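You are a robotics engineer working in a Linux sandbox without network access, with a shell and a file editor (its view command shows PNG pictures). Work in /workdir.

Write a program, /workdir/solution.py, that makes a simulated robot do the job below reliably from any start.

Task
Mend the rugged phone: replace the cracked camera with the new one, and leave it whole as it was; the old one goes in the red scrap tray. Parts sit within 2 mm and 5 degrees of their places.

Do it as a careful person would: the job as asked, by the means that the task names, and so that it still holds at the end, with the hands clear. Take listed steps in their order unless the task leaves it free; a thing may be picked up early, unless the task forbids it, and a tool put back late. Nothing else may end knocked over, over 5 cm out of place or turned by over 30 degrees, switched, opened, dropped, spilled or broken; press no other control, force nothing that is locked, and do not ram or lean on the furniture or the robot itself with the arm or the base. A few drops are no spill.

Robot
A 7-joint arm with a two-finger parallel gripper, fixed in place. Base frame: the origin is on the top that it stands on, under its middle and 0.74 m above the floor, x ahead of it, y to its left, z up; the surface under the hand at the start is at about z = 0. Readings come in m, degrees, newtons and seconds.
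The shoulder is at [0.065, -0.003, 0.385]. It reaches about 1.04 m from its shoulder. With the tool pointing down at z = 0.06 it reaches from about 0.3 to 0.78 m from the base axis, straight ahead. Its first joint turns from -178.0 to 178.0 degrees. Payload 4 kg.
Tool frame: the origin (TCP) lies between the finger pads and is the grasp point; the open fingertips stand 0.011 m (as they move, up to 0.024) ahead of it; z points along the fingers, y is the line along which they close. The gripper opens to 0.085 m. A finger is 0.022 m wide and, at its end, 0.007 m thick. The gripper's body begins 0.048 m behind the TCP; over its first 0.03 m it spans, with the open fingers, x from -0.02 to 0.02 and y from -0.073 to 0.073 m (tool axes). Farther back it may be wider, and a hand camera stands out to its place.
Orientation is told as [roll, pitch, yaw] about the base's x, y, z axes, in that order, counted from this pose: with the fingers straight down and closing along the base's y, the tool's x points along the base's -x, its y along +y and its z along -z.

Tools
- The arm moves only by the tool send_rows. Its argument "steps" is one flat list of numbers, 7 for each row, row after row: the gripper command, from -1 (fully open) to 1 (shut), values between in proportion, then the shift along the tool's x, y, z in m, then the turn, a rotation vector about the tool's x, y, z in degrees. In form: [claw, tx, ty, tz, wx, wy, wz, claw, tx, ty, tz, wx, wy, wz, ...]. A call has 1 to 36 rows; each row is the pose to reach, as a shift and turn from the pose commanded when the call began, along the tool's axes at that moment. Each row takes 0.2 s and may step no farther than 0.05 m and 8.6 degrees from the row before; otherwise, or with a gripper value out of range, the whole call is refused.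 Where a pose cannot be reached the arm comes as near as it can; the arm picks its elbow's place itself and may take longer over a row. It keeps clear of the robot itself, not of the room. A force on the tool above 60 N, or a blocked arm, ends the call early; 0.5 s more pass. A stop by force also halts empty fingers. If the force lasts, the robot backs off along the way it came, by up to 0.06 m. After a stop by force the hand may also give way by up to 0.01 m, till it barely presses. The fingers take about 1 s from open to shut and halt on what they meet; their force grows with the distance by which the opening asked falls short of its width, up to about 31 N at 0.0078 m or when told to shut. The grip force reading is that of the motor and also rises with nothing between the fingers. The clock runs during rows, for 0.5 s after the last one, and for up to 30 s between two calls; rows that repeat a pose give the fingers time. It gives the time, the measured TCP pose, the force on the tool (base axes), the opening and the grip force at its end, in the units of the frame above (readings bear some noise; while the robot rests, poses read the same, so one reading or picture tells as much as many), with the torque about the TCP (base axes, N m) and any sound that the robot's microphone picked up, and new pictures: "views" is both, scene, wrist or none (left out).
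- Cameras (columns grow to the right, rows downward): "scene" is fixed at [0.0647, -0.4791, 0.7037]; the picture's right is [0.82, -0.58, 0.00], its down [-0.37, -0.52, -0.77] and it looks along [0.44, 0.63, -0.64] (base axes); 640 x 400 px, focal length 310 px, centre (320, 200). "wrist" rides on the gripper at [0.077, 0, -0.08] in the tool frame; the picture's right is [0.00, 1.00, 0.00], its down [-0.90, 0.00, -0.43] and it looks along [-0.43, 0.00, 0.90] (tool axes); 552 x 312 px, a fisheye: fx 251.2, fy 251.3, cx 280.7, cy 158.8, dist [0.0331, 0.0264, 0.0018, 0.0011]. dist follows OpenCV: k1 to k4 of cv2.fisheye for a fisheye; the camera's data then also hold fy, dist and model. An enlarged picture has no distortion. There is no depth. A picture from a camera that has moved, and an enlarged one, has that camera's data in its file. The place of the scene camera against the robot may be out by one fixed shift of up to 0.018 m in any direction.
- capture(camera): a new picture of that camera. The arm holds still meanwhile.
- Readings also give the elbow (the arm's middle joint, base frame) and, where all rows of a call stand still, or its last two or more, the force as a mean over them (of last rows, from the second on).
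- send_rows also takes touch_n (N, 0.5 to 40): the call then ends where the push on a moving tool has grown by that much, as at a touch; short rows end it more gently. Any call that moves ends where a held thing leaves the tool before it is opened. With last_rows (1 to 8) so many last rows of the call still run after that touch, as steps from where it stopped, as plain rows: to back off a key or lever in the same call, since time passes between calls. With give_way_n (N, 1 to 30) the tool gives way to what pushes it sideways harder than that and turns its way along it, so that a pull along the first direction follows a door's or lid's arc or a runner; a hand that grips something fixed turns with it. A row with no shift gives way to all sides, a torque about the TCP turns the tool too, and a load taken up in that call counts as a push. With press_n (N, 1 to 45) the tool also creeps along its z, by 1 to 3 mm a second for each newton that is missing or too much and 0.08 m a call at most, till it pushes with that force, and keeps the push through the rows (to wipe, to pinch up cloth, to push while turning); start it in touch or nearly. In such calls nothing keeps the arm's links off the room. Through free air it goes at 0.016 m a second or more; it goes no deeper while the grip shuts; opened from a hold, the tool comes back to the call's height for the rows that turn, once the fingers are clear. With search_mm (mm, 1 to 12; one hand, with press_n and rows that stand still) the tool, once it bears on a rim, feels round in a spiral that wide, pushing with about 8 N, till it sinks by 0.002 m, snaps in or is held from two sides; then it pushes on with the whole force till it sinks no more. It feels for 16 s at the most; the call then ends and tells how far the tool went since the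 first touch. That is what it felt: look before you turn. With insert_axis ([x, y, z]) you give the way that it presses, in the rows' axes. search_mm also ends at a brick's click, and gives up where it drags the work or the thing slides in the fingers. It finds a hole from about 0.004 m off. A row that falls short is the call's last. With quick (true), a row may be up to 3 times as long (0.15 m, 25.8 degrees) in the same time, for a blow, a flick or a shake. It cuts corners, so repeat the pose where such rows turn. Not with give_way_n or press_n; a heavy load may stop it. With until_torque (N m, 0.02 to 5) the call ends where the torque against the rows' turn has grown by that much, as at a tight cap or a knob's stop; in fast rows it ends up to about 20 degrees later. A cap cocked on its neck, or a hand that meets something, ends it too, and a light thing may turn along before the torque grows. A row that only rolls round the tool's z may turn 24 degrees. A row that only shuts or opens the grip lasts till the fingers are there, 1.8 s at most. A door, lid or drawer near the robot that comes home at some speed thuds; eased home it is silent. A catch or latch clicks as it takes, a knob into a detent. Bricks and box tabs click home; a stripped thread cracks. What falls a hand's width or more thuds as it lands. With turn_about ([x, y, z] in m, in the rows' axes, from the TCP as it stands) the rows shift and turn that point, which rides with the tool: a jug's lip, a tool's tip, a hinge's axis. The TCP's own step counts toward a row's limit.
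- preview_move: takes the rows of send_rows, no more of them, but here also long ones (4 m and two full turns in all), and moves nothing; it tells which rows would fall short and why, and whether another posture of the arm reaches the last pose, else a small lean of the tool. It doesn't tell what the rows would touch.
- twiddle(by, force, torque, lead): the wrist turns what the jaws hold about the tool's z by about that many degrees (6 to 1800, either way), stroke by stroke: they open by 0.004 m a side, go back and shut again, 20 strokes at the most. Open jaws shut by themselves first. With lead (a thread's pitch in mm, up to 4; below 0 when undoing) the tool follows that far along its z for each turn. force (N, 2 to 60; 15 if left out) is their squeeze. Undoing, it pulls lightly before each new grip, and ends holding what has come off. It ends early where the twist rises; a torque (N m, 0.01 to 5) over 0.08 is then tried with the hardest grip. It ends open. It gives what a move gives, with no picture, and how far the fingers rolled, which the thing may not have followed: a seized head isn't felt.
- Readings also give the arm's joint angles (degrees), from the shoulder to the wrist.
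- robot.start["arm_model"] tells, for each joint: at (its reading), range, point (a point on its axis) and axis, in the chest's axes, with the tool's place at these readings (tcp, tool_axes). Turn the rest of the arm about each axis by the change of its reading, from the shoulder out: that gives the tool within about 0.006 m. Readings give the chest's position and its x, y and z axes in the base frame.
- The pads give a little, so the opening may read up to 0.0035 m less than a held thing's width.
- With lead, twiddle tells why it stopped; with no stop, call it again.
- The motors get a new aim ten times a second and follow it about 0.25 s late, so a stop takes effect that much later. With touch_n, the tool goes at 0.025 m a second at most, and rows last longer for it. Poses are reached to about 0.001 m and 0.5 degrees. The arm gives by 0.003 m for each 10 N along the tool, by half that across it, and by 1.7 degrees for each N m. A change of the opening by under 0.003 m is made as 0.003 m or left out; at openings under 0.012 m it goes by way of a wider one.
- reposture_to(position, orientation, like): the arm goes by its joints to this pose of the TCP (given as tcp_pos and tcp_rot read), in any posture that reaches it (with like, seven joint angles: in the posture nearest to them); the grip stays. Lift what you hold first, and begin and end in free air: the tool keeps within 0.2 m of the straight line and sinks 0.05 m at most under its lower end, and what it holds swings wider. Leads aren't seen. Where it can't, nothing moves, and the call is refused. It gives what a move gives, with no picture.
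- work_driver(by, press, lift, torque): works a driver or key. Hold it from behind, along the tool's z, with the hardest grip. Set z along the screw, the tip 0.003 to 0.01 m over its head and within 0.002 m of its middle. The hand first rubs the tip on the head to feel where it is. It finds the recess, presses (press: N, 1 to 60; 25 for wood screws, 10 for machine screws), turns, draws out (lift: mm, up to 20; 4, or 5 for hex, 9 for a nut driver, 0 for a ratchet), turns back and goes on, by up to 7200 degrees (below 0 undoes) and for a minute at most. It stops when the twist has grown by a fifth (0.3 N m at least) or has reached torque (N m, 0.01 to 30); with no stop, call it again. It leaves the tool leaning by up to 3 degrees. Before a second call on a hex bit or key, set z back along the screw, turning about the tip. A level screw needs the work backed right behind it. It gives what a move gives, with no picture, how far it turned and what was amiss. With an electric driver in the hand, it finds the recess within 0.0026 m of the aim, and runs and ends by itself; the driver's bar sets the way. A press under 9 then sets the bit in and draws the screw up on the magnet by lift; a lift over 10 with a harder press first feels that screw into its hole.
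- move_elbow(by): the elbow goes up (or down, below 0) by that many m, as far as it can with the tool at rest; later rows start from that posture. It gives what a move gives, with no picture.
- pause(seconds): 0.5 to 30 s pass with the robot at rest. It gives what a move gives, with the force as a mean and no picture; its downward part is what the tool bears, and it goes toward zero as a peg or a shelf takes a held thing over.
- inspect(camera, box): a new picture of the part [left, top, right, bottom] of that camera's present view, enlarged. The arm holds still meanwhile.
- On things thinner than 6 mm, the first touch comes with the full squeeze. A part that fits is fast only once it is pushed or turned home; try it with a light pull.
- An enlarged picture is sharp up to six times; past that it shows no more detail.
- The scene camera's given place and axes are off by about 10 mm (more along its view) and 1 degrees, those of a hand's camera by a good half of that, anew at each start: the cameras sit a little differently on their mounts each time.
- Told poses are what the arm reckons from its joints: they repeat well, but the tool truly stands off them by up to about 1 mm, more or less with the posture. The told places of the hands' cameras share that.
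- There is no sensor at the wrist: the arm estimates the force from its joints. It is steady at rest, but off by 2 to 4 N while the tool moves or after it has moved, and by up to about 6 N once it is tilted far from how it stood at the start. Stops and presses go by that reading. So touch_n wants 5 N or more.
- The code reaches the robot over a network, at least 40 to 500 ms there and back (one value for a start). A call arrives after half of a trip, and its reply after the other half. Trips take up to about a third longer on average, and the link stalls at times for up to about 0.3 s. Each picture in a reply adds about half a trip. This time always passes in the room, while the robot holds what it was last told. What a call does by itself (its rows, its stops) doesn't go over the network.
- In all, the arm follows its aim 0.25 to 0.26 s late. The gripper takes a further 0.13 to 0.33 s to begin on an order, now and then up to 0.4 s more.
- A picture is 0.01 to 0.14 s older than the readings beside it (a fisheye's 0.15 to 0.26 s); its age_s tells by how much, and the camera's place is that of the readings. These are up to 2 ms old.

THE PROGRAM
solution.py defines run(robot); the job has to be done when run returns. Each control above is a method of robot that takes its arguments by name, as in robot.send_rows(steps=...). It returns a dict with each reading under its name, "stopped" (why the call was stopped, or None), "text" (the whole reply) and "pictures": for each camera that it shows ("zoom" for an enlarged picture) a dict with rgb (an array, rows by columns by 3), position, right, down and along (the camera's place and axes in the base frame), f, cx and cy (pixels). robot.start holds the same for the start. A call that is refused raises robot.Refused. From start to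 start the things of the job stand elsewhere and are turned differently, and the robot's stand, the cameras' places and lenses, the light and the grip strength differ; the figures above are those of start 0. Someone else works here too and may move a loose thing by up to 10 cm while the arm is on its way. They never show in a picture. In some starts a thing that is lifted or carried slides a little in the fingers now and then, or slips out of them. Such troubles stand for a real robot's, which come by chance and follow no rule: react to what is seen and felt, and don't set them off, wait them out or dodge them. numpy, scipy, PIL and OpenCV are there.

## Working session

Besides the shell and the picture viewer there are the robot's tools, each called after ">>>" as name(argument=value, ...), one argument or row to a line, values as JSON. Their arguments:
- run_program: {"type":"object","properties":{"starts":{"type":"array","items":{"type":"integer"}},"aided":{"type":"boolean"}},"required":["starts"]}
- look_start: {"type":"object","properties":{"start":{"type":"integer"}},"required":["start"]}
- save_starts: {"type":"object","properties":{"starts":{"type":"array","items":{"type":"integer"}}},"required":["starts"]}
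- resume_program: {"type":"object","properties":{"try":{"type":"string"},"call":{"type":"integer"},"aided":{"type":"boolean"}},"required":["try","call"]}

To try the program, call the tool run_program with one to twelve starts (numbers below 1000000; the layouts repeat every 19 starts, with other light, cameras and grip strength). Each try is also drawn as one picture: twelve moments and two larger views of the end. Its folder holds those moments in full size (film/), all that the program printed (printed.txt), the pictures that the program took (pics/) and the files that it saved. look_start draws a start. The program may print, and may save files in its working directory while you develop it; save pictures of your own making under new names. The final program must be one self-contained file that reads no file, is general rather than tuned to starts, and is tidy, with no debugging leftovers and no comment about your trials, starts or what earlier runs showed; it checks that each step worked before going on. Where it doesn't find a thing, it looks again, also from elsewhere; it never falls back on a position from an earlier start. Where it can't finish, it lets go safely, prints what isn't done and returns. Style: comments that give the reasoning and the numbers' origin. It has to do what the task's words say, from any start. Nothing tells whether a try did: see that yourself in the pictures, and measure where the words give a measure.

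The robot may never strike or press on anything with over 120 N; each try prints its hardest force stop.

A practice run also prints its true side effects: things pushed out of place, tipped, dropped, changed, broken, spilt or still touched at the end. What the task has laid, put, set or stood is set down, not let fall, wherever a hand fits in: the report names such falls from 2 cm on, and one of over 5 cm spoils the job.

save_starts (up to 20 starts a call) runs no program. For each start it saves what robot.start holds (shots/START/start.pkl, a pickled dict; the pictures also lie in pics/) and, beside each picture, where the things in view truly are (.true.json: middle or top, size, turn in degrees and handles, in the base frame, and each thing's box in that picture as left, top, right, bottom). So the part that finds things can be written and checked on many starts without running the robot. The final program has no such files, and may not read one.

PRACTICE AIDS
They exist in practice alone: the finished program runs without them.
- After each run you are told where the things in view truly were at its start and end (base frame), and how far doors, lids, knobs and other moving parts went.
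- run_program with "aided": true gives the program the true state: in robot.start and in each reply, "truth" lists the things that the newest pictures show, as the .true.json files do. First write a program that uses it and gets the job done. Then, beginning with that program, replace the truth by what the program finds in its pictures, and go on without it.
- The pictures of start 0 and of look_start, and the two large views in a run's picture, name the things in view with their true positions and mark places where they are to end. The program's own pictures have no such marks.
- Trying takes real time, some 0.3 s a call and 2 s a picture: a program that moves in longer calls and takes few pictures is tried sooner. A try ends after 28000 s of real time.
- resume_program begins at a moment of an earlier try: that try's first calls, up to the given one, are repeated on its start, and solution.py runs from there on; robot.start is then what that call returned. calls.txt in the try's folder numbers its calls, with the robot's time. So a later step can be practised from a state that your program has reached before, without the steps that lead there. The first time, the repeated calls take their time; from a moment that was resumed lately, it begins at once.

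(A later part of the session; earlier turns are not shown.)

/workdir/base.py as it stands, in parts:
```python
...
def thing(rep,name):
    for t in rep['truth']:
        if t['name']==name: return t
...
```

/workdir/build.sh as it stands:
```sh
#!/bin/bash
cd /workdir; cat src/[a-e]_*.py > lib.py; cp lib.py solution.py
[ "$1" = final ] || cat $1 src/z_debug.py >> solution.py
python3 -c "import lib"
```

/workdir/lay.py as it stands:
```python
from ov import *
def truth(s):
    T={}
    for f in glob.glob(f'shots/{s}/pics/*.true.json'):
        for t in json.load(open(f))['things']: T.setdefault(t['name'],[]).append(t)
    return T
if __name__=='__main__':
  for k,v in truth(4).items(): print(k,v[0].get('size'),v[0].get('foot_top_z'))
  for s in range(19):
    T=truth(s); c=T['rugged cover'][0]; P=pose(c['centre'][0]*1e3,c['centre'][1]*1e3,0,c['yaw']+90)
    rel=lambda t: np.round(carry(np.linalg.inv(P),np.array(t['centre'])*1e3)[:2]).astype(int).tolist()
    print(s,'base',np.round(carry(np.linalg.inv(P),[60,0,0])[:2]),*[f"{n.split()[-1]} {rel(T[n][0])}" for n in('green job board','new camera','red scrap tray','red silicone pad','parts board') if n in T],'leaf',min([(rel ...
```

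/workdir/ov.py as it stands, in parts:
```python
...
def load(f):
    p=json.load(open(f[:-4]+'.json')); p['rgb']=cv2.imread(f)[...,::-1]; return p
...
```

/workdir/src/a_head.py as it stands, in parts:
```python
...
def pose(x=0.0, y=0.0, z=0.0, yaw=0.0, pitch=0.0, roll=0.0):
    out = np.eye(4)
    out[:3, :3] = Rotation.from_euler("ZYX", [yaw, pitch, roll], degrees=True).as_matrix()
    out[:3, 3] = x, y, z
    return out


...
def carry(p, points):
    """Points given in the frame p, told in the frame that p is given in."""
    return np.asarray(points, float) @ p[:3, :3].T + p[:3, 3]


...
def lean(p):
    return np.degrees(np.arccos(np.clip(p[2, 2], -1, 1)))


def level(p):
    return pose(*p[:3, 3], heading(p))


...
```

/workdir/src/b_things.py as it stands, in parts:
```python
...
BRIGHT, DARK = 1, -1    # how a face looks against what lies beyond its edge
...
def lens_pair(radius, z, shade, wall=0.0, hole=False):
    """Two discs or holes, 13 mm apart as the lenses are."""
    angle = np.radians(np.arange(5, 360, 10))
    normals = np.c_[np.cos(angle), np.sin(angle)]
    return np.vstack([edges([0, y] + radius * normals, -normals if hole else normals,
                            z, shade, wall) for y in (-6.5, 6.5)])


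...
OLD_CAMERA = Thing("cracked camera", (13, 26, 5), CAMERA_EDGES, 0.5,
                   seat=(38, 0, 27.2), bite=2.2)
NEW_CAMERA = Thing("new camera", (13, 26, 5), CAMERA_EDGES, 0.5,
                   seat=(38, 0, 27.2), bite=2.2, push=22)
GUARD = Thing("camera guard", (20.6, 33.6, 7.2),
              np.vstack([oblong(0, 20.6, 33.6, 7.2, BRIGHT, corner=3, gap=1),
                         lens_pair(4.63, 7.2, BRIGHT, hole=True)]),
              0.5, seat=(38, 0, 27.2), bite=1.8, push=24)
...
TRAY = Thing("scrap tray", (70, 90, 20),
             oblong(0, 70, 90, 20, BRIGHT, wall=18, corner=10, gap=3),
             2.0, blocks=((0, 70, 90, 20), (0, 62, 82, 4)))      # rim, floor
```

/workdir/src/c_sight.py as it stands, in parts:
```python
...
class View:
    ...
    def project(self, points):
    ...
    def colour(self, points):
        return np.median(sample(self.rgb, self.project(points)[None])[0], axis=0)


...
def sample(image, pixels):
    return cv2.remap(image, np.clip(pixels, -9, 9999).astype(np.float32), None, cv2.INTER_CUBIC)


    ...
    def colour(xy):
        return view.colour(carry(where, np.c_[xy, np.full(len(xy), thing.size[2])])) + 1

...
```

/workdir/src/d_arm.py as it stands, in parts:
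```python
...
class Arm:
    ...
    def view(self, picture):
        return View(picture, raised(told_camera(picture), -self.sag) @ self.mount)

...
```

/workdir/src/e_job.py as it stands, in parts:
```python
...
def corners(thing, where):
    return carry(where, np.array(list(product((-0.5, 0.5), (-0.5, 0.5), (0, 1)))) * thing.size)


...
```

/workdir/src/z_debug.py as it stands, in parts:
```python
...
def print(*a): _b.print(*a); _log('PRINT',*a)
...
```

View /workdir/runs/014_start14/film.png

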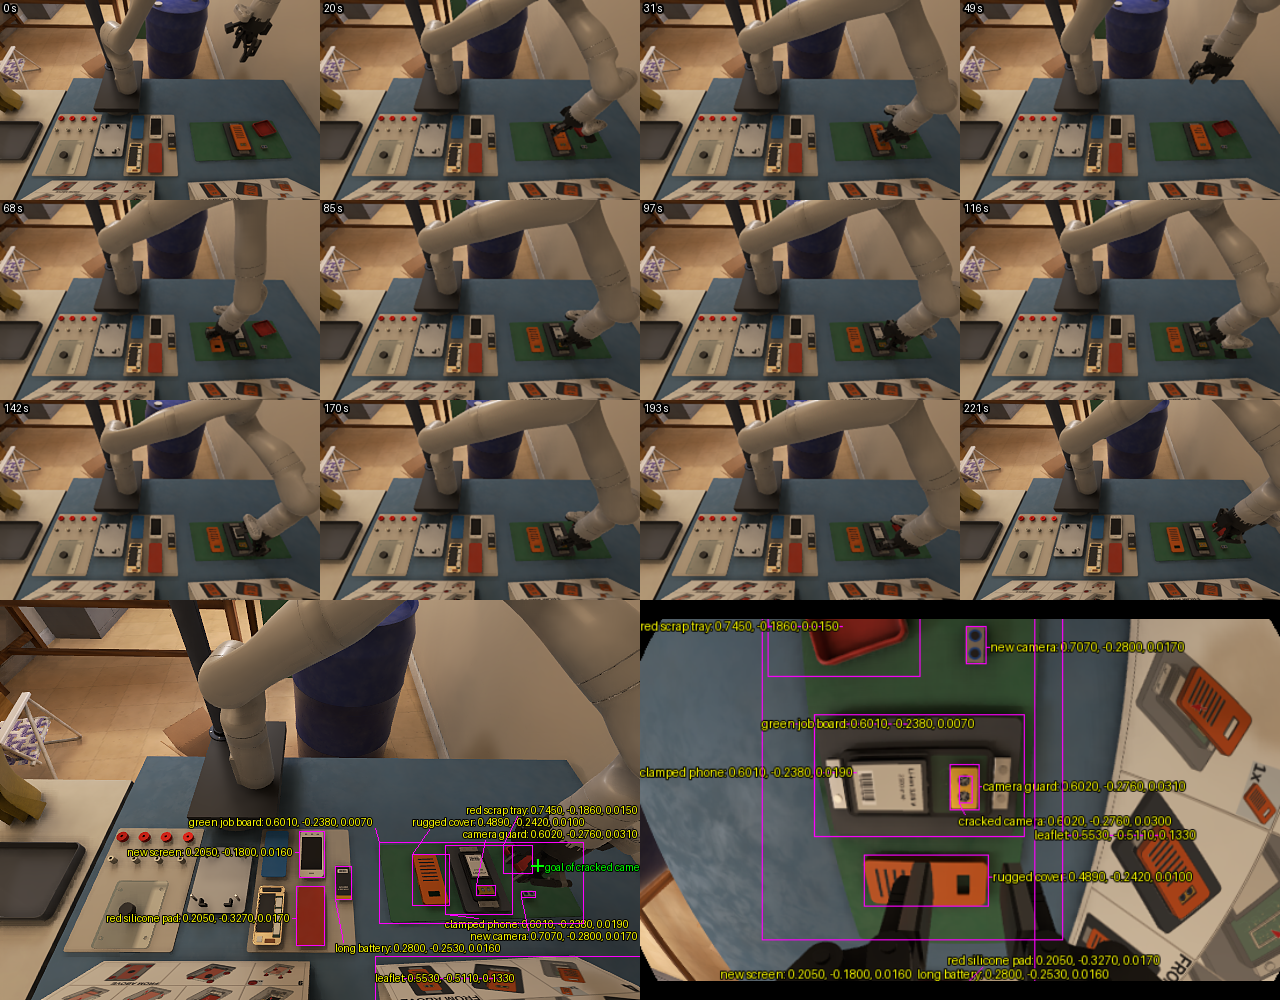

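```bash
cd /workdir && sed -n '1,/== take_off cover/p' runs/014_start14/log.txt | cut -c1-170 | tail -n 24; grep -E "hand \[|mount|->" runs/014_start6/log.txt | cut -c1-170 | head -n 14;  grep -E "hand \[|mount|->" runs/014_start9/log.txt | cut -c1-170
```

```text
14    see cover [0.83, 0.75, 0.73] [0.12 0.06 26.60 -0.08 -0.15 -0.20]  r30 0.1s
15 send 4  t 27.9 [15.2 0.0 80.6 0.2 0.2 -0.1] F [-1.8, 2.0, -1.5] w 85.1 j4,7 72.3 125.3   
16    see cover [0.89, 0.74, 0.74] [-0.19 -0.27 27.18 0.00 -0.08 0.19]  r30 0.1s
17 send 2  t 30.1 [15.2 -0.0 80.8 0.2 0.2 0.0] F [-1.7, 2.0, -1.4] w 19.9 j4,7 72.4 125.3   
18 send 3  t 31.3 [20.0 -0.1 67.0 0.2 -0.4 0.0] F [-1.4, 1.9, -0.3] w 19.9 j4,7 72.1 125.3   
19 send 12 {'touch_n': 6} t 33.9 [20.2 0.3 61.3 0.2 -0.3 -0.0] F [-1.6, 2.8, 0.4] w 19.9 j4,7 72.1 125.3 stopped in row 10: the force on the tool changed  
20 send 3  t 35.1 [19.6 0.4 76.2 0.2 -0.4 0.0] F [-1.1, 1.5, -2.4] w 19.9 j4,7 72.2 125.0   
mount [-2.20 -6.79 7.09 -0.22 0.65 0.28] sag 0.21 phone [599.88 -238.85 0.00 -87.95 0.00 0.00]
== find new camera
21 send 2  t 37.2 [19.6 0.5 75.9 0.1 -0.4 0.0] F [-1.1, 1.4, -2.5] w 85.1 j4,7 72.1 125.0   
22 send 7  t 39.2 [8.2 118.9 200.2 0.1 0.1 0.1] F [-3.4, 2.0, -1.5] w 85.1 j4,7 29.0 115.4   
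23    see new camera [0.86, 0.39, 0.41] [48.23 104.77 9.10 -0.63 -1.58 -0.96]  r130 1.2s
24 send 6  t 42.5 [76.3 104.7 80.7 -0.5 0.1 0.2] F [-1.7, 0.3, -1.5] w 85.1 j4,7 25.6 119.9   
25    see new camera [0.88, 0.14, 0.37] [45.46 104.84 14.05 -0.42 0.22 -0.06]  r25 0.1s
== find scrap tray
26 send 6  t 44.5 [7.1 119.8 199.5 0.0 0.2 -0.1] F [-1.6, 0.7, -0.3] w 85.1 j4,7 27.8 115.4   
27    see scrap tray [0.49, 0.62, 0.6] [23.26 -11.50 5.21 90.19 0.04 -0.01]  r130 0.2s
28 send 7  t 46.8 [34.7 -10.8 130.3 0.0 -0.3 -0.1] F [-1.9, 0.0, -0.2] w 85.1 j4,7 71.9 125.7   
29    see scrap tray [0.4, 0.46, 0.35] None  r25 0.1s
29    see scrap tray [0.44, 0.35, 0.38] None  r25 0.1s
29    see scrap tray [0.61, 0.44, 0.47] [18.19 5.07 13.06 89.96 -0.01 0.01]  r25 0.1s
30 send 9  t 49.5 [-155.0 -30.7 249.8 0.1 -0.1 -0.0] F [-0.9, 0.7, -0.3] w 85.1 j4,7 87.0 108.6   
PRINT Done: finding the phone and its parts.
== take_off cover
mount [-4.45 -4.23 10.07 -0.03 0.25 0.25] sag -0.27 phone [570.00 261.82 0.00 -38.51 0.00 0.00]
   -> best_grip [0 0 0]
43    see cover [0.94, 0.69, 0.73] [-0.30 0.50 39.26 -0.01 -0.07 -0.01] hand [-0.58 0.97 -21.91 0.09 0.03 -0.01] r10 0.1s
47    see cover [0.91, 0.68, 0.7] [-187.95 0.58 41.79 -0.00 -0.11 -0.03] hand [-0.79 0.92 -21.98 0.09 -0.01 -0.03] r10 0.1s
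   -> lower_onto -5.11
   -> best_grip [0 0 0]
63    see camera guard [0.85, 0.24, 0.24] [37.73 0.84 39.11 -0.02 0.53 0.28] hand [-0.60 0.90 -25.07 0.08 0.63 0.18] r10 0.1s
66    see camera guard [0.88, 0.91, 0.34] [-4.20 104.87 42.90 -0.01 -0.41 0.24] hand [-0.24 1.14 -24.87 -0.02 -0.01 0.04] r10 0.0s
   -> lower_onto 0.4
   -> best_grip [0 0 0]
86    see cracked camera [0.95, 0.36, 0.35] [37.43 1.19 39.64 0.08 0.18 0.32] hand [-0.26 1.20 -25.14 0.07 0.28 0.12] r10 0.1s
91    see cracked camera [0.89, 0.42, 0.33] [40.20 -150.33 42.42 0.07 -0.35 -0.08] hand [0.06 1.07 -25.05 0.06 -0.05 0.12] r10 0.1s
   -> lower_onto 1.0
   -> best_grip [0 0 0]
mount [-4.71 -0.05 5.02 0.58 0.18 0.37] sag -0.49 phone [668.62 329.35 0.00 -34.42 0.00 0.00]
   -> best_grip [0 0 0]
39    see cover [0.93, 0.69, 0.7] [0.22 0.50 39.04 0.01 0.01 -0.11] hand [-0.33 0.61 -22.55 0.19 0.11 -0.01] r10 0.1s
42    see cover [0.9, 0.73, 0.65] [-188.15 0.28 43.94 0.03 0.04 -0.12] hand [-0.29 0.87 -22.65 0.21 0.14 -0.02] r10 0.1s
   -> lower_onto -4.86
   -> best_grip [0 0 0]
58    see camera guard [0.73, 0.23, 0.38] [37.93 1.00 39.20 0.12 0.51 0.46] hand [-0.22 0.34 -25.20 0.11 0.21 0.56] r10 0.1s
61    see camera guard [0.9, 0.3, 0.3] [-36.15 -99.82 41.34 -0.11 -0.43 -0.26] hand [0.22 0.28 -25.35 -0.12 -0.33 0.14] r10 0.1s
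   -> lower_onto 0.04
   -> best_grip [90  0  0]
90    see cracked camera [0.99, 0.2, 0.22] [39.13 0.55 38.92 -0.16 0.30 0.14] hand [0.09 -0.82 -26.47 -90.07 0.60 0.24] r10 0.1s
95    see cracked camera [0.96, 0.27, 0.27] [39.60 -148.83 42.04 0.34 -0.22 0.11] hand [-0.25 -0.91 -26.77 -90.08 0.58 0.31] r10 0.0s
   -> lower_onto 0.94
   -> best_grip [-90  20   0]
112    see new camera [0.83, 0.23, 0.22] [45.89 105.28 25.20 0.33 0.59 -0.39] hand [1.61 0.53 -28.64 90.10 0.96 -20.19] r10 0.0s
115    see new camera [0.68, 0.24, 0.28] [-131.60 -68.25 41.83 0.16 -1.54 -0.47] hand [1.78 0.37 -28.48 90.57 -0.63 -20.47] r10 0.0s
   -> lower_onto -4.81
   -> best_grip [0 0 0]
130    see new camera [0.88, 0.31, 0.33] [-131.24 -67.72 12.62 -0.12 0.06 0.07] hand [0.17 0.52 -25.37 -0.04 0.06 0.27] r10 0.0s
135    see new camera [0.78] [38.19 0.03 40.74 -0.01 -0.29 0.27] hand [-0.02 0.50 -26.71 0.13 -0.09 0.37] r10 0.0s
   -> lower_onto 0.14
   -> proud -0.35
   -> best_grip [0 0 0]
151    see camera guard [0.86, 0.45, 0.94] [-35.30 -98.69 17.33 -0.27 0.06 0.47] hand [-0.41 0.80 -23.72 -0.13 0.16 0.57] r10 0.1s
156    see camera guard [0.76, 0.28, 0.13] [37.70 -0.30 42.54 0.27 0.73 -0.02] hand [-0.63 0.83 -23.66 -0.03 0.93 0.58] r10 0.1s
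   -> lower_onto 1.44
   -> proud -0.06
   -> best_grip [0 0 0]
172    see cover [0.91, 0.71, 0.7] [-187.74 -0.06 11.69 -0.10 0.02 -0.06] hand [-0.30 0.29 -22.32 -0.11 -0.08 -0.16] r10 0.1s
180    see cover [0.95, 0.7, 0.67] [-0.29 0.96 42.25 0.32 -0.02 0.02] hand [0.16 0.83 -22.37 -0.03 -0.12 -0.08] r10 0.1s
   -> lower_onto 0.95
   -> proud 1.05
   -> proud -0.05
```

```bash
cd /workdir && grep -E "see scrap" runs/014_start{6,9}/log.txt | cut -c1-170; sed -n '/== scrap/,/-> best_grip/p' runs/014_start9/log.txt | cut -c1-170; python3 - <<'EOF'
from lay import *
for s in range(19):
    T=truth(s); out=[]
    for cam in('scene','wrist'):
        im=cv2.imread(f'shots/{s}/pics/000_{cam}.png')[...,::-1].astype(float)
        for t in json.load(open(f'shots/{s}/pics/000_{cam}.true.json'))['things']:
            if t['name'] in('red scrap tray','rugged cover'):
                l,u,r,b=t['box']; px=im[max(u,0):b,max(l,0):r].reshape(-1,3); px=px[px[:,0]>1.5*px[:,1]]
                if len(px)>15: m=np.median(px,0); out.append(f"{cam[0]} {t['name'][-5:]} {m.astype(int)} {m[0]/m[1]:.1f}")
    print(s,*out,sep=' | ')
EOF
```

```text
runs/014_start6/log.txt:26    see scrap tray [0.66, 0.71, 0.71] [23.07 -11.78 5.15 -89.89 -0.03 0.00]  r130 0.2s
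runs/014_start6/log.txt:28    see scrap tray [0.42, 0.31, 0.4] None  r25 0.1s
runs/014_start6/log.txt:28    see scrap tray [0.45, 0.2, 0.49] None  r25 0.1s
runs/014_start6/log.txt:28    see scrap tray [0.4, 0.57, 0.55] None  r25 0.1s
runs/014_start6/log.txt:30    see scrap tray [0.8, 0.42, 0.4] [40.33 -149.33 5.68 -0.03 -0.03 -0.02]  r130 0.1s
runs/014_start6/log.txt:32    see scrap tray [0.81, 0.45, 0.42] [39.94 -150.23 4.80 0.04 0.02 0.01]  r25 0.1s
runs/014_start6/log.txt:75    see scrap tray [0.8, 0.53, 0.24] [39.76 -149.89 4.69 0.07 0.02 0.02]  r25 0.1s
runs/014_start6/log.txt:89    see scrap tray [0.82, 0.49, 0.47] [39.52 -150.12 4.43 0.02 -0.11 -0.04]  r15 0.1s
runs/014_start9/log.txt:26    see scrap tray [0.47, 0.42, 0.39] None  r130 0.2s
runs/014_start9/log.txt:26    see scrap tray [0.49, 0.57, 0.46] None  r130 0.2s
runs/014_start9/log.txt:26    see scrap tray [0.69, 0.46, 0.6] [37.97 -3.76 -13.40 -89.57 -0.03 -0.00]  r130 0.2s
runs/014_start9/log.txt:28    see scrap tray [0.75, 0.76, 0.59] [53.50 -9.16 -12.25 -179.98 -0.03 0.01]  r25 0.1s
runs/014_start9/log.txt:70    see scrap tray [0.39, 0.38, 0.23] None  r25 0.1s
runs/014_start9/log.txt:70    see scrap tray [0.46, 0.25, 0.23] None  r25 0.1s
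runs/014_start9/log.txt:70    see scrap tray [0.53, 0.45, 0.41] None  r25 0.1s
runs/014_start9/log.txt:72    see scrap tray [0.2, 0.47, 0.49] None  r130 0.2s
runs/014_start9/log.txt:72    see scrap tray [0.47, 0.21, 0.41] None  r130 0.2s
runs/014_start9/log.txt:72    see scrap tray [0.45, 0.46, 0.46] None  r130 0.2s
runs/014_start9/log.txt:74    see scrap tray [0.39, 0.51, 0.23] None  r130 0.2s
runs/014_start9/log.txt:74    see scrap tray [0.59, 0.39, 0.45] None  r130 0.2s
runs/014_start9/log.txt:74    see scrap tray [0.44, 0.44, 0.45] None  r130 0.2s
runs/014_start9/log.txt:76    see scrap tray [0.75, 0.42, 0.4] [40.11 -149.06 5.37 -0.16 -0.02 -0.02]  r130 0.3s
runs/014_start9/log.txt:78    see scrap tray [0.9, 0.42, 0.45] [39.94 -149.50 4.84 0.15 0.04 0.02]  r25 0.1s
runs/014_start9/log.txt:93    see scrap tray [0.82, 0.51, 0.61] [39.46 -149.38 4.10 0.10 0.01 -0.16]  r15 0.0s
== scrap cracked camera
== find scrap tray
67 send 2  t 122.2 [-35.7 -100.3 52.0 0.0 0.0 0.0] F [1.9, -1.6, 0.1] w 84.6 j4,7 74.7 112.1   
68 send 4  t 123.9 [-35.7 -100.2 66.4 0.0 0.0 0.0] F [-0.3, 2.0, -1.4] w 84.6 j4,7 74.8 112.1   
69 send 7  t 126.3 [59.0 -9.5 129.5 0.0 0.0 0.0] F [-2.7, 0.7, 0.4] w 84.6 j4,7 27.0 119.5   
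70    see scrap tray [0.39, 0.38, 0.23] None  r25 0.1s
70    see scrap tray [0.46, 0.25, 0.23] None  r25 0.1s
70    see scrap tray [0.53, 0.45, 0.41] None  r25 0.1s
71 send 5  t 129.2 [35.2 -8.8 199.9 0.0 0.0 0.0] F [0.8, -0.2, 0.8] w 84.6 j4,7 28.9 117.6   
72    see scrap tray [0.2, 0.47, 0.49] None  r130 0.2s
72    see scrap tray [0.47, 0.21, 0.41] None  r130 0.2s
72    see scrap tray [0.45, 0.46, 0.46] None  r130 0.2s
73 send 5  t 132.2 [-29.2 35.9 200.5 0.0 0.0 0.0] F [0.6, -0.8, -2.4] w 84.6 j4,7 21.1 112.0   
74    see scrap tray [0.39, 0.51, 0.23] None  r130 0.2s
74    see scrap tray [0.59, 0.39, 0.45] None  r130 0.2s
74    see scrap tray [0.44, 0.44, 0.45] None  r130 0.2s
75 send 7  t 135.8 [7.4 -120.5 200.2 0.0 0.0 0.1] F [0.3, 1.0, -0.4] w 84.6 j4,7 70.0 117.6   
76    see scrap tray [0.75, 0.42, 0.4] [40.11 -149.06 5.37 -0.16 -0.02 -0.02]  r130 0.3s
77 send 5  t 138.8 [50.2 -149.2 129.8 0.0 0.1 -0.2] F [-1.6, 1.5, -1.1] w 84.6 j4,7 72.2 121.4   
78    see scrap tray [0.9, 0.42, 0.45] [39.94 -149.50 4.84 0.15 0.04 0.02]  r25 0.1s
== find cracked camera
79 send 7  t 141.7 [69.7 -5.2 79.9 0.0 -0.0 -0.2] F [-1.9, -0.3, 1.0] w 84.6 j4,7 20.7 120.4   
80    see cracked camera [0.87, 0.38, 0.38] [38.64 0.36 27.45 -0.00 -6.38 -0.35]  r25 0.2s
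== pick cracked camera
== find cracked camera
81 send 3  t 144.0 [69.5 -4.4 80.3 0.0 0.1 0.3] F [-1.1, 0.2, 0.1] w 84.6 j4,7 21.8 120.4   
82    see cracked camera [0.88, 0.22, 0.42] [38.89 0.04 26.91 -0.10 -6.67 -0.46]  r25 0.2s
== best_grip cracked camera
   -> best_grip [90  0  0]
0 | s cover [155  72  23] 2.2 | w cover [125  59  16] 2.1
1 | s cover [128  59  20] 2.2 | s  tray [88 24 17] 3.7 | w cover [151  66  21] 2.3 | w  tray [97 27 19] 3.6
2 | s cover [127  59  19] 2.2 | s  tray [84 23 18] 3.7 | w cover [116  53  18] 2.2 | w  tray [83 22 17] 3.8
3 | s cover [121  58  21] 2.1 | s  tray [83 21 14] 4.0 | w cover [185  82  22] 2.3 | w  tray [130  35  25] 3.7
4 | s cover [141  64  20] 2.2 | s  tray [97 26 18] 3.7 | w cover [175  79  24] 2.2 | w  tray [125  35  25] 3.6
5 | s cover [167  81  31] 2.1 | s  tray [103  39  30] 2.6 | w cover [85 41 18] 2.1
6 | s cover [180  84  28] 2.1 | s  tray [121  36  25] 3.4 | w cover [174  82  29] 2.1 | w  tray [143  41  30] 3.5
7 | s cover [105  45  11] 2.3 | s  tray [74 17 10] 4.4 | w cover [209  91  27] 2.3 | w  tray [132  41  29] 3.2
8 | s cover [128  60  17] 2.1 | s  tray [80 22 13] 3.6 | w cover [169  76  24] 2.2 | w  tray [102  34  25] 3.0
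9 | s cover [111  55  19] 2.0 | s  tray [73 19 14] 3.8 | w cover [133  60  18] 2.2 | w  tray [96 27 20] 3.6
10 | s cover [128  61  20] 2.1 | w cover [129  65  20] 2.0
11 | s cover [183  83  25] 2.2 | s  tray [125  35  24] 3.6 | w cover [160  75  23] 2.1 | w  tray [112  32  23] 3.5
12 | s cover [113  53  14] 2.1 | s  tray [75 18 10] 4.2 | w cover [143  66  18] 2.2 | w  tray [93 28 19] 3.3
13 | s cover [90 44 14] 2.0 | s  tray [56 16 10] 3.5 | w cover [155  68  19] 2.3 | w  tray [97 28 20] 3.5
14 | s cover [145  59  16] 2.5 | s  tray [78 18 11] 4.3 | w cover [126  55  15] 2.3 | w  tray [84 21 15] 4.0
15 | s cover [148  66  21] 2.2 | s  tray [102  28  19] 3.6 | w cover [191  78  22] 2.4 | w  tray [130  34  23] 3.8
16 | s cover [187  84  27] 2.2 | s  tray [136  35  25] 3.9 | w cover [161  72  20] 2.2 | w  tray [109  31  22] 3.5
17 | s cover [112  52  16] 2.2 | s  tray [77 17 10] 4.5 | w cover [190  81  24] 2.3 | w  tray [122  34  24] 3.6
18 | s cover [161  67  24] 2.4 | s  tray [101  37  26] 2.7 | w cover [160  74  21] 2.2 | w  tray [114  33  23] 3.5
```

```bash
cd /workdir && cat > ed.py <<'EOF'
def sub(f,a,b):
    f='/workdir/src/'+{'a':'a_head','b':'b_things','c':'c_sight','d':'d_arm','e':'e_job','z':'z_debug'}[f]+'.py'
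    s=open(f).read(); assert s.count(a)==1,(f,a,s.count(a)); open(f,'w').write(s.replace(a,b))
EOF
python3 - <<'EOF'
from ed import sub
sub('c','''    def colour(self, points):
        return np.median(sample(self.rgb, self.project(points)[None])[0], axis=0)
''','''    def colours(self, points):
        return sample(self.rgb, self.project(points)[None])[0]
''')
sub('c','''    def colour(xy):
        return view.colour(carry(where, np.c_[xy, np.full(len(xy), thing.size[2])])) + 1

    if thing in (OLD_CAMERA, NEW_CAMERA, GUARD):
        face = colour([(x, 0) for x in range(-5, 6)])
        yellow = face[2] < 0.42 * face[0]
        if thing is GUARD:
            return yellow
        ring = colour(lens_pair(3.9, 0, DARK)[:, :2])
        return not yellow and (ring[2] > 1.3 * ring[0]) == (thing is NEW_CAMERA)
    return True
''','''    def colours(xy):
        return view.colours(carry(where, np.c_[xy, np.full(len(xy), thing.size[2])])).T + 1

    if thing is TRAY:       # red from rim to rim, and not the cover's orange
        red, green, blue = colours(list(product(range(-32, 33, 16), range(-40, 41, 10))))
        return np.mean((red > 2 * green) & (green < 2.2 * blue)) > 0.85
    if thing in (OLD_CAMERA, NEW_CAMERA, GUARD):
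        red, _, blue = np.median(colours([(x, 0) for x in range(-5, 6)]), axis=1)
        golden = blue < 0.42 * red
        if thing is GUARD:
            return golden
        red, _, blue = np.median(colours(lens_pair(3.9, 0, DARK)[:, :2]), axis=1)
        return not golden and (blue > 1.3 * red) == (thing is NEW_CAMERA)    # its rings are blue
    return True
''')
sub('e','''        frame = (where if lean(where) > 5 else level(where)) @ pose(yaw=turn)
''','''        if np.abs(corners(part, where) - corners(part, level(where))).max() < 1.3:
            where = level(where)    # so slight a lean is within the fit's error
        frame = where @ pose(yaw=turn)
''')
EOF
./build.sh
```

```text
(no output)
```

>>> run_program(
  starts=[0,1,2,3,7,8,10,11,12,13,14,15],
)

```text
start 0: the program ran to its end; ended at 391 s after 218 calls; force stops 0; side effects: none; picture: runs/015_start0/film.png
truly, at the start (base frame, m): clamped phone middle [0.592, 0.258, 0.019], turned -138.0 degrees; new camera middle [0.701, 0.295, 0.017], turned -138.0 degrees; rugged cover middle [0.592, 0.258, 0.032], turned -138.0 degrees; scrap top [0.507, 0.128, 0.009], turned -138.0 degrees; green job board middle [0.592, 0.258, 0.007], turned -138.0 degrees
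truly, at the end (base frame, m): clamped phone middle [0.594, 0.259, 0.019], turned -138.0 degrees; new camera middle [0.619, 0.231, 0.03], turned -138.0 degrees; camera guard middle [0.619, 0.231, 0.031], turned -138.0 degrees; rugged cover middle [0.594, 0.259, 0.032], turned -138.0 degrees; cracked camera middle [0.508, 0.129, 0.012], turned -138.0 degrees; scrap top [0.508, 0.129, 0.009], turned -138.0 degrees; green job board middle [0.593, 0.259, 0.007], turned -138.0 degrees; red scrap tray middle [0.508, 0.129, 0.015], turned -138.0 degrees; leaflet middle [0.848, 0.152, 0.133], turned -139.0 degrees; long battery middle [0.448, 0.019, 0.016], turned -135.0 degrees; new screen middle [0.343, 0.018, 0.016], turned -135.0 degrees; red silicone pad middle [0.447, -0.086, 0.017], turned -135.0 degrees; parts board middle [0.382, -0.047, 0.007], turned -135.0 degrees
Done: finding the phone and its parts.
Done: taking off the cover.
Done: taking off the guard.
Done: scrapping the cracked camera.
Done: fitting the new camera.
Done: refitting the guard.
Once more, since the part slipped out of the fingers.
Once more, since the cover does not show in the fingers.
Done: refitting the cover.

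start 1: the program ran to its end; ended at 192 s after 131 calls; force stops 0; side effects: none; picture: runs/015_start1/film.png
truly, at the start (base frame, m): clamped phone middle [0.613, 0.258, 0.019], turned -132.0 degrees; new camera middle [0.717, 0.305, 0.017], turned -132.0 degrees; camera guard middle [0.641, 0.232, 0.031], turned -132.0 degrees; rugged cover middle [0.613, 0.258, 0.032], turned -132.0 degrees; scrap top [0.542, 0.12, 0.009], turned -132.0 degrees; red scrap tray middle [0.542, 0.12, 0.015], turned -132.0 degrees; long battery middle [0.448, 0.019, 0.016], turned -135.0 degrees; new screen middle [0.343, 0.018, 0.016], turned -135.0 degrees; parts board middle [0.382, -0.047, 0.007], turned -135.0 degrees; red silicone pad middle [0.447, -0.086, 0.017], turned -135.0 degrees; green job board middle [0.613, 0.258, 0.007], turned -132.0 degrees; blue silicone pad middle [0.279, -0.046, 0.016], turned -135.0 degrees; open handset middle [0.383, -0.15, 0.017], turned -135.0 degrees
truly, at the end (base frame, m): clamped phone middle [0.613, 0.258, 0.019], turned -132.0 degrees; new camera middle [0.654, 0.357, 0.008], turned -133.0 degrees; camera guard middle [0.717, 0.164, 0.004], turned -132.0 degrees; rugged cover middle [0.475, 0.384, 0.005], turned -132.0 degrees; cracked camera middle [0.542, 0.121, 0.012], turned -132.0 degrees; scrap top [0.542, 0.12, 0.009], turned -132.0 degrees; green job board middle [0.613, 0.258, 0.007], turned -132.0 degrees; red scrap tray middle [0.542, 0.12, 0.015], turned -132.0 degrees; leaflet middle [0.849, 0.086, 0.133], turned -131.0 degrees; long battery middle [0.448, 0.019, 0.016], turned -135.0 degrees
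Done: finding the phone and its parts.
Done: taking off the cover.
Done: taking off the guard.
Done: scrapping the cracked camera.
Once more, since the new camera does not show in the fingers.
Once more, since the new camera does not show in the fingers.
Once more, since the new camera does not show in the fingers.
Once more, since the new camera does not show in the fingers.
Once more, since the new camera does not show in the fingers.
Once more, since the new camera does not show in the fingers.
Once more, since the new camera does not show in the fingers.
Once more, since the new camera does not show in the fingers.
Stopping, since 8 attempts failed. Not done: fitting the new camera, refitting the guard, refitting the cover.

start 2: the program ran to its end; ended at 295 s after 187 calls; force stops 0; side effects: none; picture: runs/015_start2/film.png
truly, at the start (base frame, m): clamped phone middle [0.666, 0.276, 0.019], turned -125.0 degrees; new camera middle [0.763, 0.337, 0.017], turned -125.0 degrees; rugged cover middle [0.666, 0.276, 0.032], turned -125.0 degrees; scrap top [0.613, 0.13, 0.009], turned -125.0 degrees; red scrap tray middle [0.613, 0.13, 0.015], turned -125.0 degrees; green job board middle [0.666, 0.276, 0.007], turned -125.0 degrees; long battery middle [0.483, 0.054, 0.016], turned -135.0 degrees; new screen middle [0.378, 0.053, 0.016], turned -135.0 degrees
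truly, at the end (base frame, m): clamped phone middle [0.667, 0.277, 0.019], turned -125.0 degrees; new camera middle [0.698, 0.255, 0.03], turned -125.0 degrees; camera guard middle [0.698, 0.255, 0.031], turned -125.0 degrees; rugged cover middle [0.667, 0.277, 0.032], turned -125.0 degrees; cracked camera middle [0.614, 0.13, 0.012], turned -125.0 degrees; scrap top [0.613, 0.131, 0.009], turned -125.0 degrees; green job board middle [0.666, 0.277, 0.007], turned -125.0 degrees; red scrap tray middle [0.613, 0.131, 0.015], turned -125.0 degrees; leaflet middle [0.864, 0.094, 0.133], turned -134.0 degrees; long battery middle [0.483, 0.054, 0.016], turned -135.0 degrees; new screen middle [0.378, 0.053, 0.016], turned -135.0 degrees; red silicone pad middle [0.482, -0.051, 0.017], turned -135.0 degrees; parts board middle [0.417, -0.011, 0.007], turned -135.0 degrees
Done: finding the phone and its parts.
Done: taking off the cover.
Done: taking off the guard.
Done: scrapping the cracked camera.
Done: fitting the new camera.
Done: refitting the guard.
Done: refitting the cover.

start 3: the program ran to its end; ended at 271 s after 169 calls; force stops 0; side effects: none; picture: runs/015_start3/film.png
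truly, at the start (base frame, m): clamped phone middle [0.207, 0.574, 0.019], turned -88.0 degrees; new camera middle [0.248, 0.681, 0.017], turned -88.0 degrees; camera guard middle [0.245, 0.575, 0.031], turned -88.0 degrees; rugged cover middle [0.207, 0.574, 0.032], turned -88.0 degrees; cracked camera middle [0.245, 0.575, 0.03], turned -88.0 degrees; scrap top [0.253, 0.425, 0.009], turned -88.0 degrees; red scrap tray middle [0.253, 0.425, 0.015], turned -88.0 degrees; long battery middle [0.253, 0.28, 0.016], turned -90.0 degrees; green job board middle [0.207, 0.574, 0.007], turned -88.0 degrees; new screen middle [0.18, 0.205, 0.016], turned -90.0 degrees; red silicone pad middle [0.327, 0.205, 0.017], turned -90.0 degrees; parts board middle [0.253, 0.187, 0.007], turned -90.0 degrees; leaflet middle [0.47, 0.611, 0.133], turned -84.0 degrees; blue silicone pad middle [0.18, 0.115, 0.016], turned -90.0 degrees; open handset middle [0.327, 0.115, 0.017], turned -90.0 degrees
truly, at the end (base frame, m): clamped phone middle [0.208, 0.575, 0.019], turned -88.0 degrees; new camera middle [0.246, 0.577, 0.03], turned -88.0 degrees; camera guard middle [0.246, 0.577, 0.031], turned -88.0 degrees; rugged cover middle [0.208, 0.575, 0.032], turned -88.0 degrees; cracked camera middle [0.252, 0.427, 0.012], turned -88.0 degrees; scrap top [0.253, 0.426, 0.009], turned -88.0 degrees; green job board middle [0.207, 0.575, 0.007], turned -88.0 degrees; red scrap tray middle [0.253, 0.426, 0.015], turned -88.0 degrees; leaflet middle [0.47, 0.611, 0.133], turned -84.0 degrees; long battery middle [0.253, 0.28, 0.016], turned -90.0 degrees; new screen middle [0.18, 0.205, 0.016], turned -90.0 degrees; red silicone pad middle [0.327, 0.205, 0.017], turned -90.0 degrees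; parts board middle [0.253, 0.187, 0.007], turned -90.0 degrees
Done: finding the phone and its parts.
Done: taking off the cover.
Done: taking off the guard.
Done: scrapping the cracked camera.
Done: fitting the new camera.
Done: refitting the guard.
Done: refitting the cover.

start 7: the program ran to its end; ended at 365 s after 183 calls; force stops 0; side effects: none; picture: runs/015_start7/film.png
truly, at the start (base frame, m): clamped phone middle [0.563, -0.184, 0.019], turned -162.0 degrees; new camera middle [0.677, -0.195, 0.017], turned -162.0 degrees; camera guard middle [0.575, -0.22, 0.031], turned -162.0 degrees; rugged cover middle [0.563, -0.184, 0.032], turned -162.0 degrees; cracked camera middle [0.575, -0.22, 0.03], turned -162.0 degrees; scrap top [0.432, -0.268, 0.009], turned -162.0 degrees; green job board middle [0.563, -0.184, 0.007], turned -162.0 degrees; red scrap tray middle [0.432, -0.268, 0.015], turned -162.0 degrees; long battery middle [0.28, -0.253, 0.016], turned 180.0 degrees; leaflet middle [0.657, -0.46, 0.133], turned 179.0 degrees; new screen middle [0.205, -0.18, 0.016], turned 180.0 degrees
truly, at the end (base frame, m): clamped phone middle [0.564, -0.184, 0.019], turned -162.0 degrees; new camera middle [0.576, -0.221, 0.03], turned -162.0 degrees; camera guard middle [0.576, -0.221, 0.031], turned -162.0 degrees; rugged cover middle [0.564, -0.184, 0.032], turned -162.0 degrees; cracked camera middle [0.432, -0.268, 0.012], turned -163.0 degrees; scrap top [0.433, -0.268, 0.009], turned -162.0 degrees; green job board middle [0.564, -0.184, 0.007], turned -162.0 degrees; red scrap tray middle [0.433, -0.268, 0.015], turned -162.0 degrees; leaflet middle [0.657, -0.46, 0.133], turned 179.0 degrees; long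 battery middle [0.28, -0.253, 0.016], turned 180.0 degrees; new screen middle [0.205, -0.18, 0.016], turned 180.0 degrees; red silicone pad middle [0.205, -0.327, 0.017], turned 180.0 degrees; parts board middle [0.187, -0.253, 0.007], turned 180.0 degrees
Done: finding the phone and its parts.
Done: taking off the cover.
Done: taking off the guard.
Once more, since the part slipped out of the fingers.
Done: scrapping the cracked camera.
Done: fitting the new camera.
Done: refitting the guard.
Done: refitting the cover.

start 8: the program ran to its end; ended at 256 s after 169 calls; force stops 0; side effects: none; picture: runs/015_start8/film.png
truly, at the start (base frame, m): clamped phone middle [0.515, 0.258, 0.019], turned -141.0 degrees; new camera middle [0.625, 0.288, 0.017], turned -141.0 degrees; camera guard middle [0.539, 0.228, 0.031], turned -141.0 degrees; rugged cover middle [0.515, 0.258, 0.032], turned -141.0 degrees; scrap top [0.423, 0.133, 0.009], turned -141.0 degrees; green job board middle [0.515, 0.258, 0.007], turned -141.0 degrees; red scrap tray middle [0.423, 0.133, 0.015], turned -141.0 degrees; leaflet middle [0.751, 0.123, 0.133], turned -144.0 degrees; long battery middle [0.377, 0.019, 0.016], turned -135.0 degrees
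truly, at the end (base frame, m): clamped phone middle [0.516, 0.258, 0.019], turned -141.0 degrees; new camera middle [0.539, 0.228, 0.03], turned -141.0 degrees; camera guard middle [0.539, 0.228, 0.031], turned -142.0 degrees; rugged cover middle [0.516, 0.258, 0.032], turned -141.0 degrees; cracked camera middle [0.423, 0.133, 0.012], turned -141.0 degrees; scrap top [0.423, 0.133, 0.009], turned -141.0 degrees; green job board middle [0.515, 0.258, 0.007], turned -141.0 degrees; red scrap tray middle [0.423, 0.133, 0.015], turned -141.0 degrees; leaflet middle [0.751, 0.123, 0.133], turned -144.0 degrees; long battery middle [0.377, 0.019, 0.016], turned -135.0 degrees; new screen middle [0.272, 0.018, 0.016], turned -135.0 degrees; red silicone pad middle [0.376, -0.086, 0.017], turned -135.0 degrees; parts board middle [0.311, -0.047, 0.007], turned -135.0 degrees
Done: finding the phone and its parts.
Done: taking off the cover.
Done: taking off the guard.
Done: scrapping the cracked camera.
Done: fitting the new camera.
Done: refitting the guard.
Done: refitting the cover.

start 10: the program ran to its end; ended at 242 s after 167 calls; force stops 0; side effects: none; picture: runs/015_start10/film.png
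truly, at the start (base frame, m): clamped phone middle [0.569, 0.165, 0.019], turned -132.0 degrees; rugged cover middle [0.569, 0.165, 0.032], turned -132.0 degrees; scrap top [0.497, 0.027, 0.009], turned -132.0 degrees
truly, at the end (base frame, m): clamped phone middle [0.57, 0.165, 0.019], turned -132.0 degrees; new camera middle [0.598, 0.14, 0.03], turned -132.0 degrees; camera guard middle [0.598, 0.14, 0.031], turned -132.0 degrees; rugged cover middle [0.57, 0.165, 0.032], turned -132.0 degrees; cracked camera middle [0.498, 0.027, 0.012], turned -133.0 degrees; scrap top [0.498, 0.027, 0.009], turned -132.0 degrees; green job board middle [0.569, 0.165, 0.007], turned -132.0 degrees; red scrap tray middle [0.498, 0.027, 0.015], turned -132.0 degrees; leaflet middle [0.694, -0.082, 0.133], turned -138.0 degrees; long battery middle [0.342, -0.087, 0.016], turned -135.0 degrees; new screen middle [0.237, -0.088, 0.016], turned -135.0 degrees
Done: finding the phone and its parts.
Done: taking off the cover.
Done: taking off the guard.
Done: scrapping the cracked camera.
Done: fitting the new camera.
Done: refitting the guard.
Done: refitting the cover.

start 11: the program ran to its end; ended at 459 s after 232 calls; force stops 0; side effects: none; picture: runs/015_start11/film.png
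truly, at the start (base frame, m): clamped phone middle [0.648, 0.297, 0.019], turned -139.0 degrees; new camera middle [0.757, 0.332, 0.017], turned -139.0 degrees; camera guard middle [0.673, 0.268, 0.031], turned -139.0 degrees; rugged cover middle [0.648, 0.297, 0.032], turned -139.0 degrees; scrap top [0.562, 0.168, 0.009], turned -139.0 degrees; long battery middle [0.483, 0.054, 0.016], turned -135.0 degrees; new screen middle [0.378, 0.053, 0.016], turned -135.0 degrees; parts board middle [0.417, -0.011, 0.007], turned -135.0 degrees; red silicone pad middle [0.482, -0.051, 0.017], turned -135.0 degrees; red scrap tray middle [0.562, 0.168, 0.015], turned -139.0 degrees; blue silicone pad middle [0.315, -0.011, 0.016], turned -135.0 degrees; open handset middle [0.419, -0.115, 0.017], turned -135.0 degrees
truly, at the end (base frame, m): clamped phone middle [0.649, 0.297, 0.019], turned -139.0 degrees; new camera middle [0.674, 0.269, 0.03], turned -138.0 degrees; camera guard middle [0.674, 0.269, 0.031], turned -139.0 degrees; rugged cover middle [0.649, 0.297, 0.032], turned -139.0 degrees; cracked camera middle [0.563, 0.169, 0.012], turned -139.0 degrees; scrap top [0.562, 0.168, 0.009], turned -139.0 degrees; green job board middle [0.649, 0.297, 0.007], turned -139.0 degrees; red scrap tray middle [0.562, 0.168, 0.015], turned -139.0 degrees; leaflet middle [0.899, 0.146, 0.133], turned -132.0 degrees; long battery middle [0.483, 0.054, 0.016], turned -135.0 degrees; new screen middle [0.378, 0.053, 0.016], turned -135.0 degrees; red silicone pad middle [0.482, -0.051, 0.017], turned -135.0 degrees; parts board middle [0.417, -0.011, 0.007], turned -135.0 degrees
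Done: finding the phone and its parts.
Done: taking off the cover.
Done: taking off the guard.
Once more, since the part slipped out of the fingers.
Once more, since the scrap tray is no longer where it was.
Done: scrapping the cracked camera.
Done: fitting the new camera.
Done: refitting the guard.
Done: refitting the cover.

start 12: the program ran to its end; ended at 273 s after 147 calls; force stops 0; side effects: none; picture: runs/015_start12/film.png
truly, at the start (base frame, m): clamped phone middle [0.516, 0.146, 0.019], turned -139.0 degrees; new camera middle [0.624, 0.182, 0.017], turned -139.0 degrees; camera guard middle [0.541, 0.118, 0.031], turned -139.0 degrees; rugged cover middle [0.516, 0.146, 0.032], turned -139.0 degrees; cracked camera middle [0.541, 0.118, 0.03], turned -139.0 degrees; scrap top [0.429, 0.017, 0.009], turned -139.0 degrees; green job board middle [0.516, 0.146, 0.007], turned -139.0 degrees; red scrap tray middle [0.429, 0.017, 0.015], turned -139.0 degrees
truly, at the end (base frame, m): clamped phone middle [0.516, 0.146, 0.019], turned -139.0 degrees; new camera middle [0.634, 0.19, 0.015], turned -139.0 degrees; camera guard middle [0.605, 0.038, 0.004], turned -138.0 degrees; rugged cover middle [0.404, 0.293, 0.005], turned -139.0 degrees; cracked camera middle [0.43, 0.018, 0.012], turned -139.0 degrees; scrap top [0.429, 0.017, 0.009], turned -139.0 degrees; red scrap tray middle [0.429, 0.017, 0.015], turned -139.0 degrees; green job board middle [0.516, 0.146, 0.007], turned -139.0 degrees; long battery middle [0.342, -0.087, 0.016], turned -135.0 degrees; new screen middle [0.237, -0.088, 0.016], turned -135.0 degrees
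Done: finding the phone and its parts.
Done: taking off the cover.
Done: taking off the guard.
Done: scrapping the cracked camera.
Once more, since the fingers did not close on the new camera.
Stopping, since the new camera is nowhere to be seen. Not done: fitting the new camera, refitting the guard, refitting the cover.

start 13: the program ran to its end; ended at 257 s after 169 calls; force stops 0; side effects: none; picture: runs/015_start13/film.png
truly, at the start (base frame, m): clamped phone middle [0.256, 0.552, 0.019], turned -96.0 degrees; new camera middle [0.311, 0.652, 0.017], turned -96.0 degrees; camera guard middle [0.294, 0.548, 0.031], turned -96.0 degrees; rugged cover middle [0.256, 0.552, 0.032], turned -96.0 degrees; scrap top [0.281, 0.399, 0.009], turned -96.0 degrees; red scrap tray middle [0.281, 0.399, 0.015], turned -96.0 degrees; green job board middle [0.256, 0.552, 0.007], turned -96.0 degrees; long battery middle [0.303, 0.23, 0.016], turned -90.0 degrees; leaflet middle [0.491, 0.502, 0.133], turned -90.0 degrees; new screen middle [0.23, 0.155, 0.016], turned -90.0 degrees; parts board middle [0.303, 0.137, 0.007], turned -90.0 degrees
truly, at the end (base frame, m): clamped phone middle [0.257, 0.553, 0.019], turned -96.0 degrees; new camera middle [0.294, 0.549, 0.03], turned -96.0 degrees; camera guard middle [0.294, 0.55, 0.031], turned -95.0 degrees; rugged cover middle [0.257, 0.553, 0.032], turned -96.0 degrees; cracked camera middle [0.281, 0.4, 0.012], turned -95.0 degrees; scrap top [0.281, 0.4, 0.009], turned -96.0 degrees; green job board middle [0.256, 0.553, 0.007], turned -96.0 degrees; red scrap tray middle [0.281, 0.4, 0.015], turned -96.0 degrees; leaflet middle [0.491, 0.502, 0.133], turned -90.0 degrees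; long battery middle [0.303, 0.23, 0.016], turned -90.0 degrees; new screen middle [0.23, 0.155, 0.016], turned -90.0 degrees; red silicone pad middle [0.377, 0.155, 0.017], turned -90.0 degrees
Done: finding the phone and its parts.
Done: taking off the cover.
Done: taking off the guard.
Done: scrapping the cracked camera.
Done: fitting the new camera.
Done: refitting the guard.
Done: refitting the cover.

start 14: the program ran to its end; ended at 169 s after 112 calls; force stops 0; side effects: none; picture: runs/015_start14/film.png
truly, at the start (base frame, m): clamped phone middle [0.601, -0.238, 0.019], turned -178.0 degrees; new camera middle [0.707, -0.28, 0.017], turned -178.0 degrees; camera guard middle [0.602, -0.276, 0.031], turned -178.0 degrees; rugged cover middle [0.601, -0.238, 0.032], turned -178.0 degrees; cracked camera middle [0.602, -0.276, 0.03], turned -178.0 degrees; scrap top [0.745, -0.187, 0.009], turned 16.0 degrees; green job board middle [0.601, -0.238, 0.007], turned -178.0 degrees; red scrap tray middle [0.745, -0.187, 0.015], turned 16.0 degrees
truly, at the end (base frame, m): clamped phone middle [0.601, -0.238, 0.019], turned -178.0 degrees; new camera middle [0.707, -0.28, 0.017], turned -178.0 degrees; camera guard middle [0.529, -0.373, 0.004], turned -178.0 degrees; rugged cover middle [0.489, -0.244, 0.01], turned -178.0 degrees; cracked camera middle [0.755, -0.238, 0.008], turned -164.0 degrees; scrap top [0.745, -0.187, 0.009], turned 16.0 degrees; red scrap tray middle [0.745, -0.187, 0.015], turned 16.0 degrees; green job board middle [0.601, -0.238, 0.007], turned -178.0 degrees; leaflet middle [0.553, -0.511, 0.133], turned -178.0 degrees
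Done: finding the phone and its parts.
Done: taking off the cover.
Done: taking off the guard.
Once more, since a pose was out of reach.
Once more, since a pose was out of reach.
Once more, since a pose was out of reach.
Once more, since a pose was out of reach.
Once more, since a pose was out of reach.
Once more, since a pose was out of reach.
Once more, since a pose was out of reach.
Once more, since a pose was out of reach.
Stopping, since 8 attempts failed. Not done: scrapping the cracked camera, fitting the new camera, refitting the guard, refitting the cover.

start 15: the program ran to its end; ended at 136 s after 46 calls; force stops 0; side effects: none; picture: runs/015_start15/film.png
truly, at the start (base frame, m): clamped phone middle [0.614, 0.247, 0.019], turned -143.0 degrees; new camera middle [0.725, 0.273, 0.017], turned -143.0 degrees; camera guard middle [0.637, 0.216, 0.031], turned -143.0 degrees; rugged cover middle [0.614, 0.247, 0.032], turned -143.0 degrees; scrap top [0.518, 0.125, 0.009], turned -143.0 degrees; red scrap tray middle [0.518, 0.125, 0.015], turned -143.0 degrees; green job board middle [0.614, 0.247, 0.007], turned -143.0 degrees; long battery middle [0.448, 0.019, 0.016], turned -135.0 degrees; new screen middle [0.343, 0.018, 0.016], turned -135.0 degrees; leaflet middle [0.833, 0.092, 0.133], turned -138.0 degrees; red silicone pad middle [0.447, -0.086, 0.017], turned -135.0 degrees; parts board middle [0.382, -0.047, 0.007], turned -135.0 degrees; blue silicone pad middle [0.279, -0.046, 0.016], turned -135.0 degrees
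truly, at the end (base frame, m): clamped phone middle [0.614, 0.247, 0.019], turned -143.0 degrees; new camera middle [0.725, 0.273, 0.017], turned -143.0 degrees; camera guard middle [0.637, 0.216, 0.031], turned -143.0 degrees; rugged cover middle [0.614, 0.247, 0.032], turned -143.0 degrees; cracked camera middle [0.637, 0.216, 0.03], turned -143.0 degrees; scrap top [0.518, 0.125, 0.009], turned -143.0 degrees; red scrap tray middle [0.518, 0.125, 0.015], turned -143.0 degrees; green job board middle [0.614, 0.247, 0.007], turned -143.0 degrees; new screen middle [0.343, 0.018, 0.016], turned -135.0 degrees; long battery middle [0.448, 0.019, 0.016], turned -135.0 degrees
Stopping, since the new camera is nowhere to be seen. Not done: finding the phone and its parts, taking off the cover, taking off the guard, scrapping the cracked camera, fitting the new camera, refitting the guard, refitting the cover.
```

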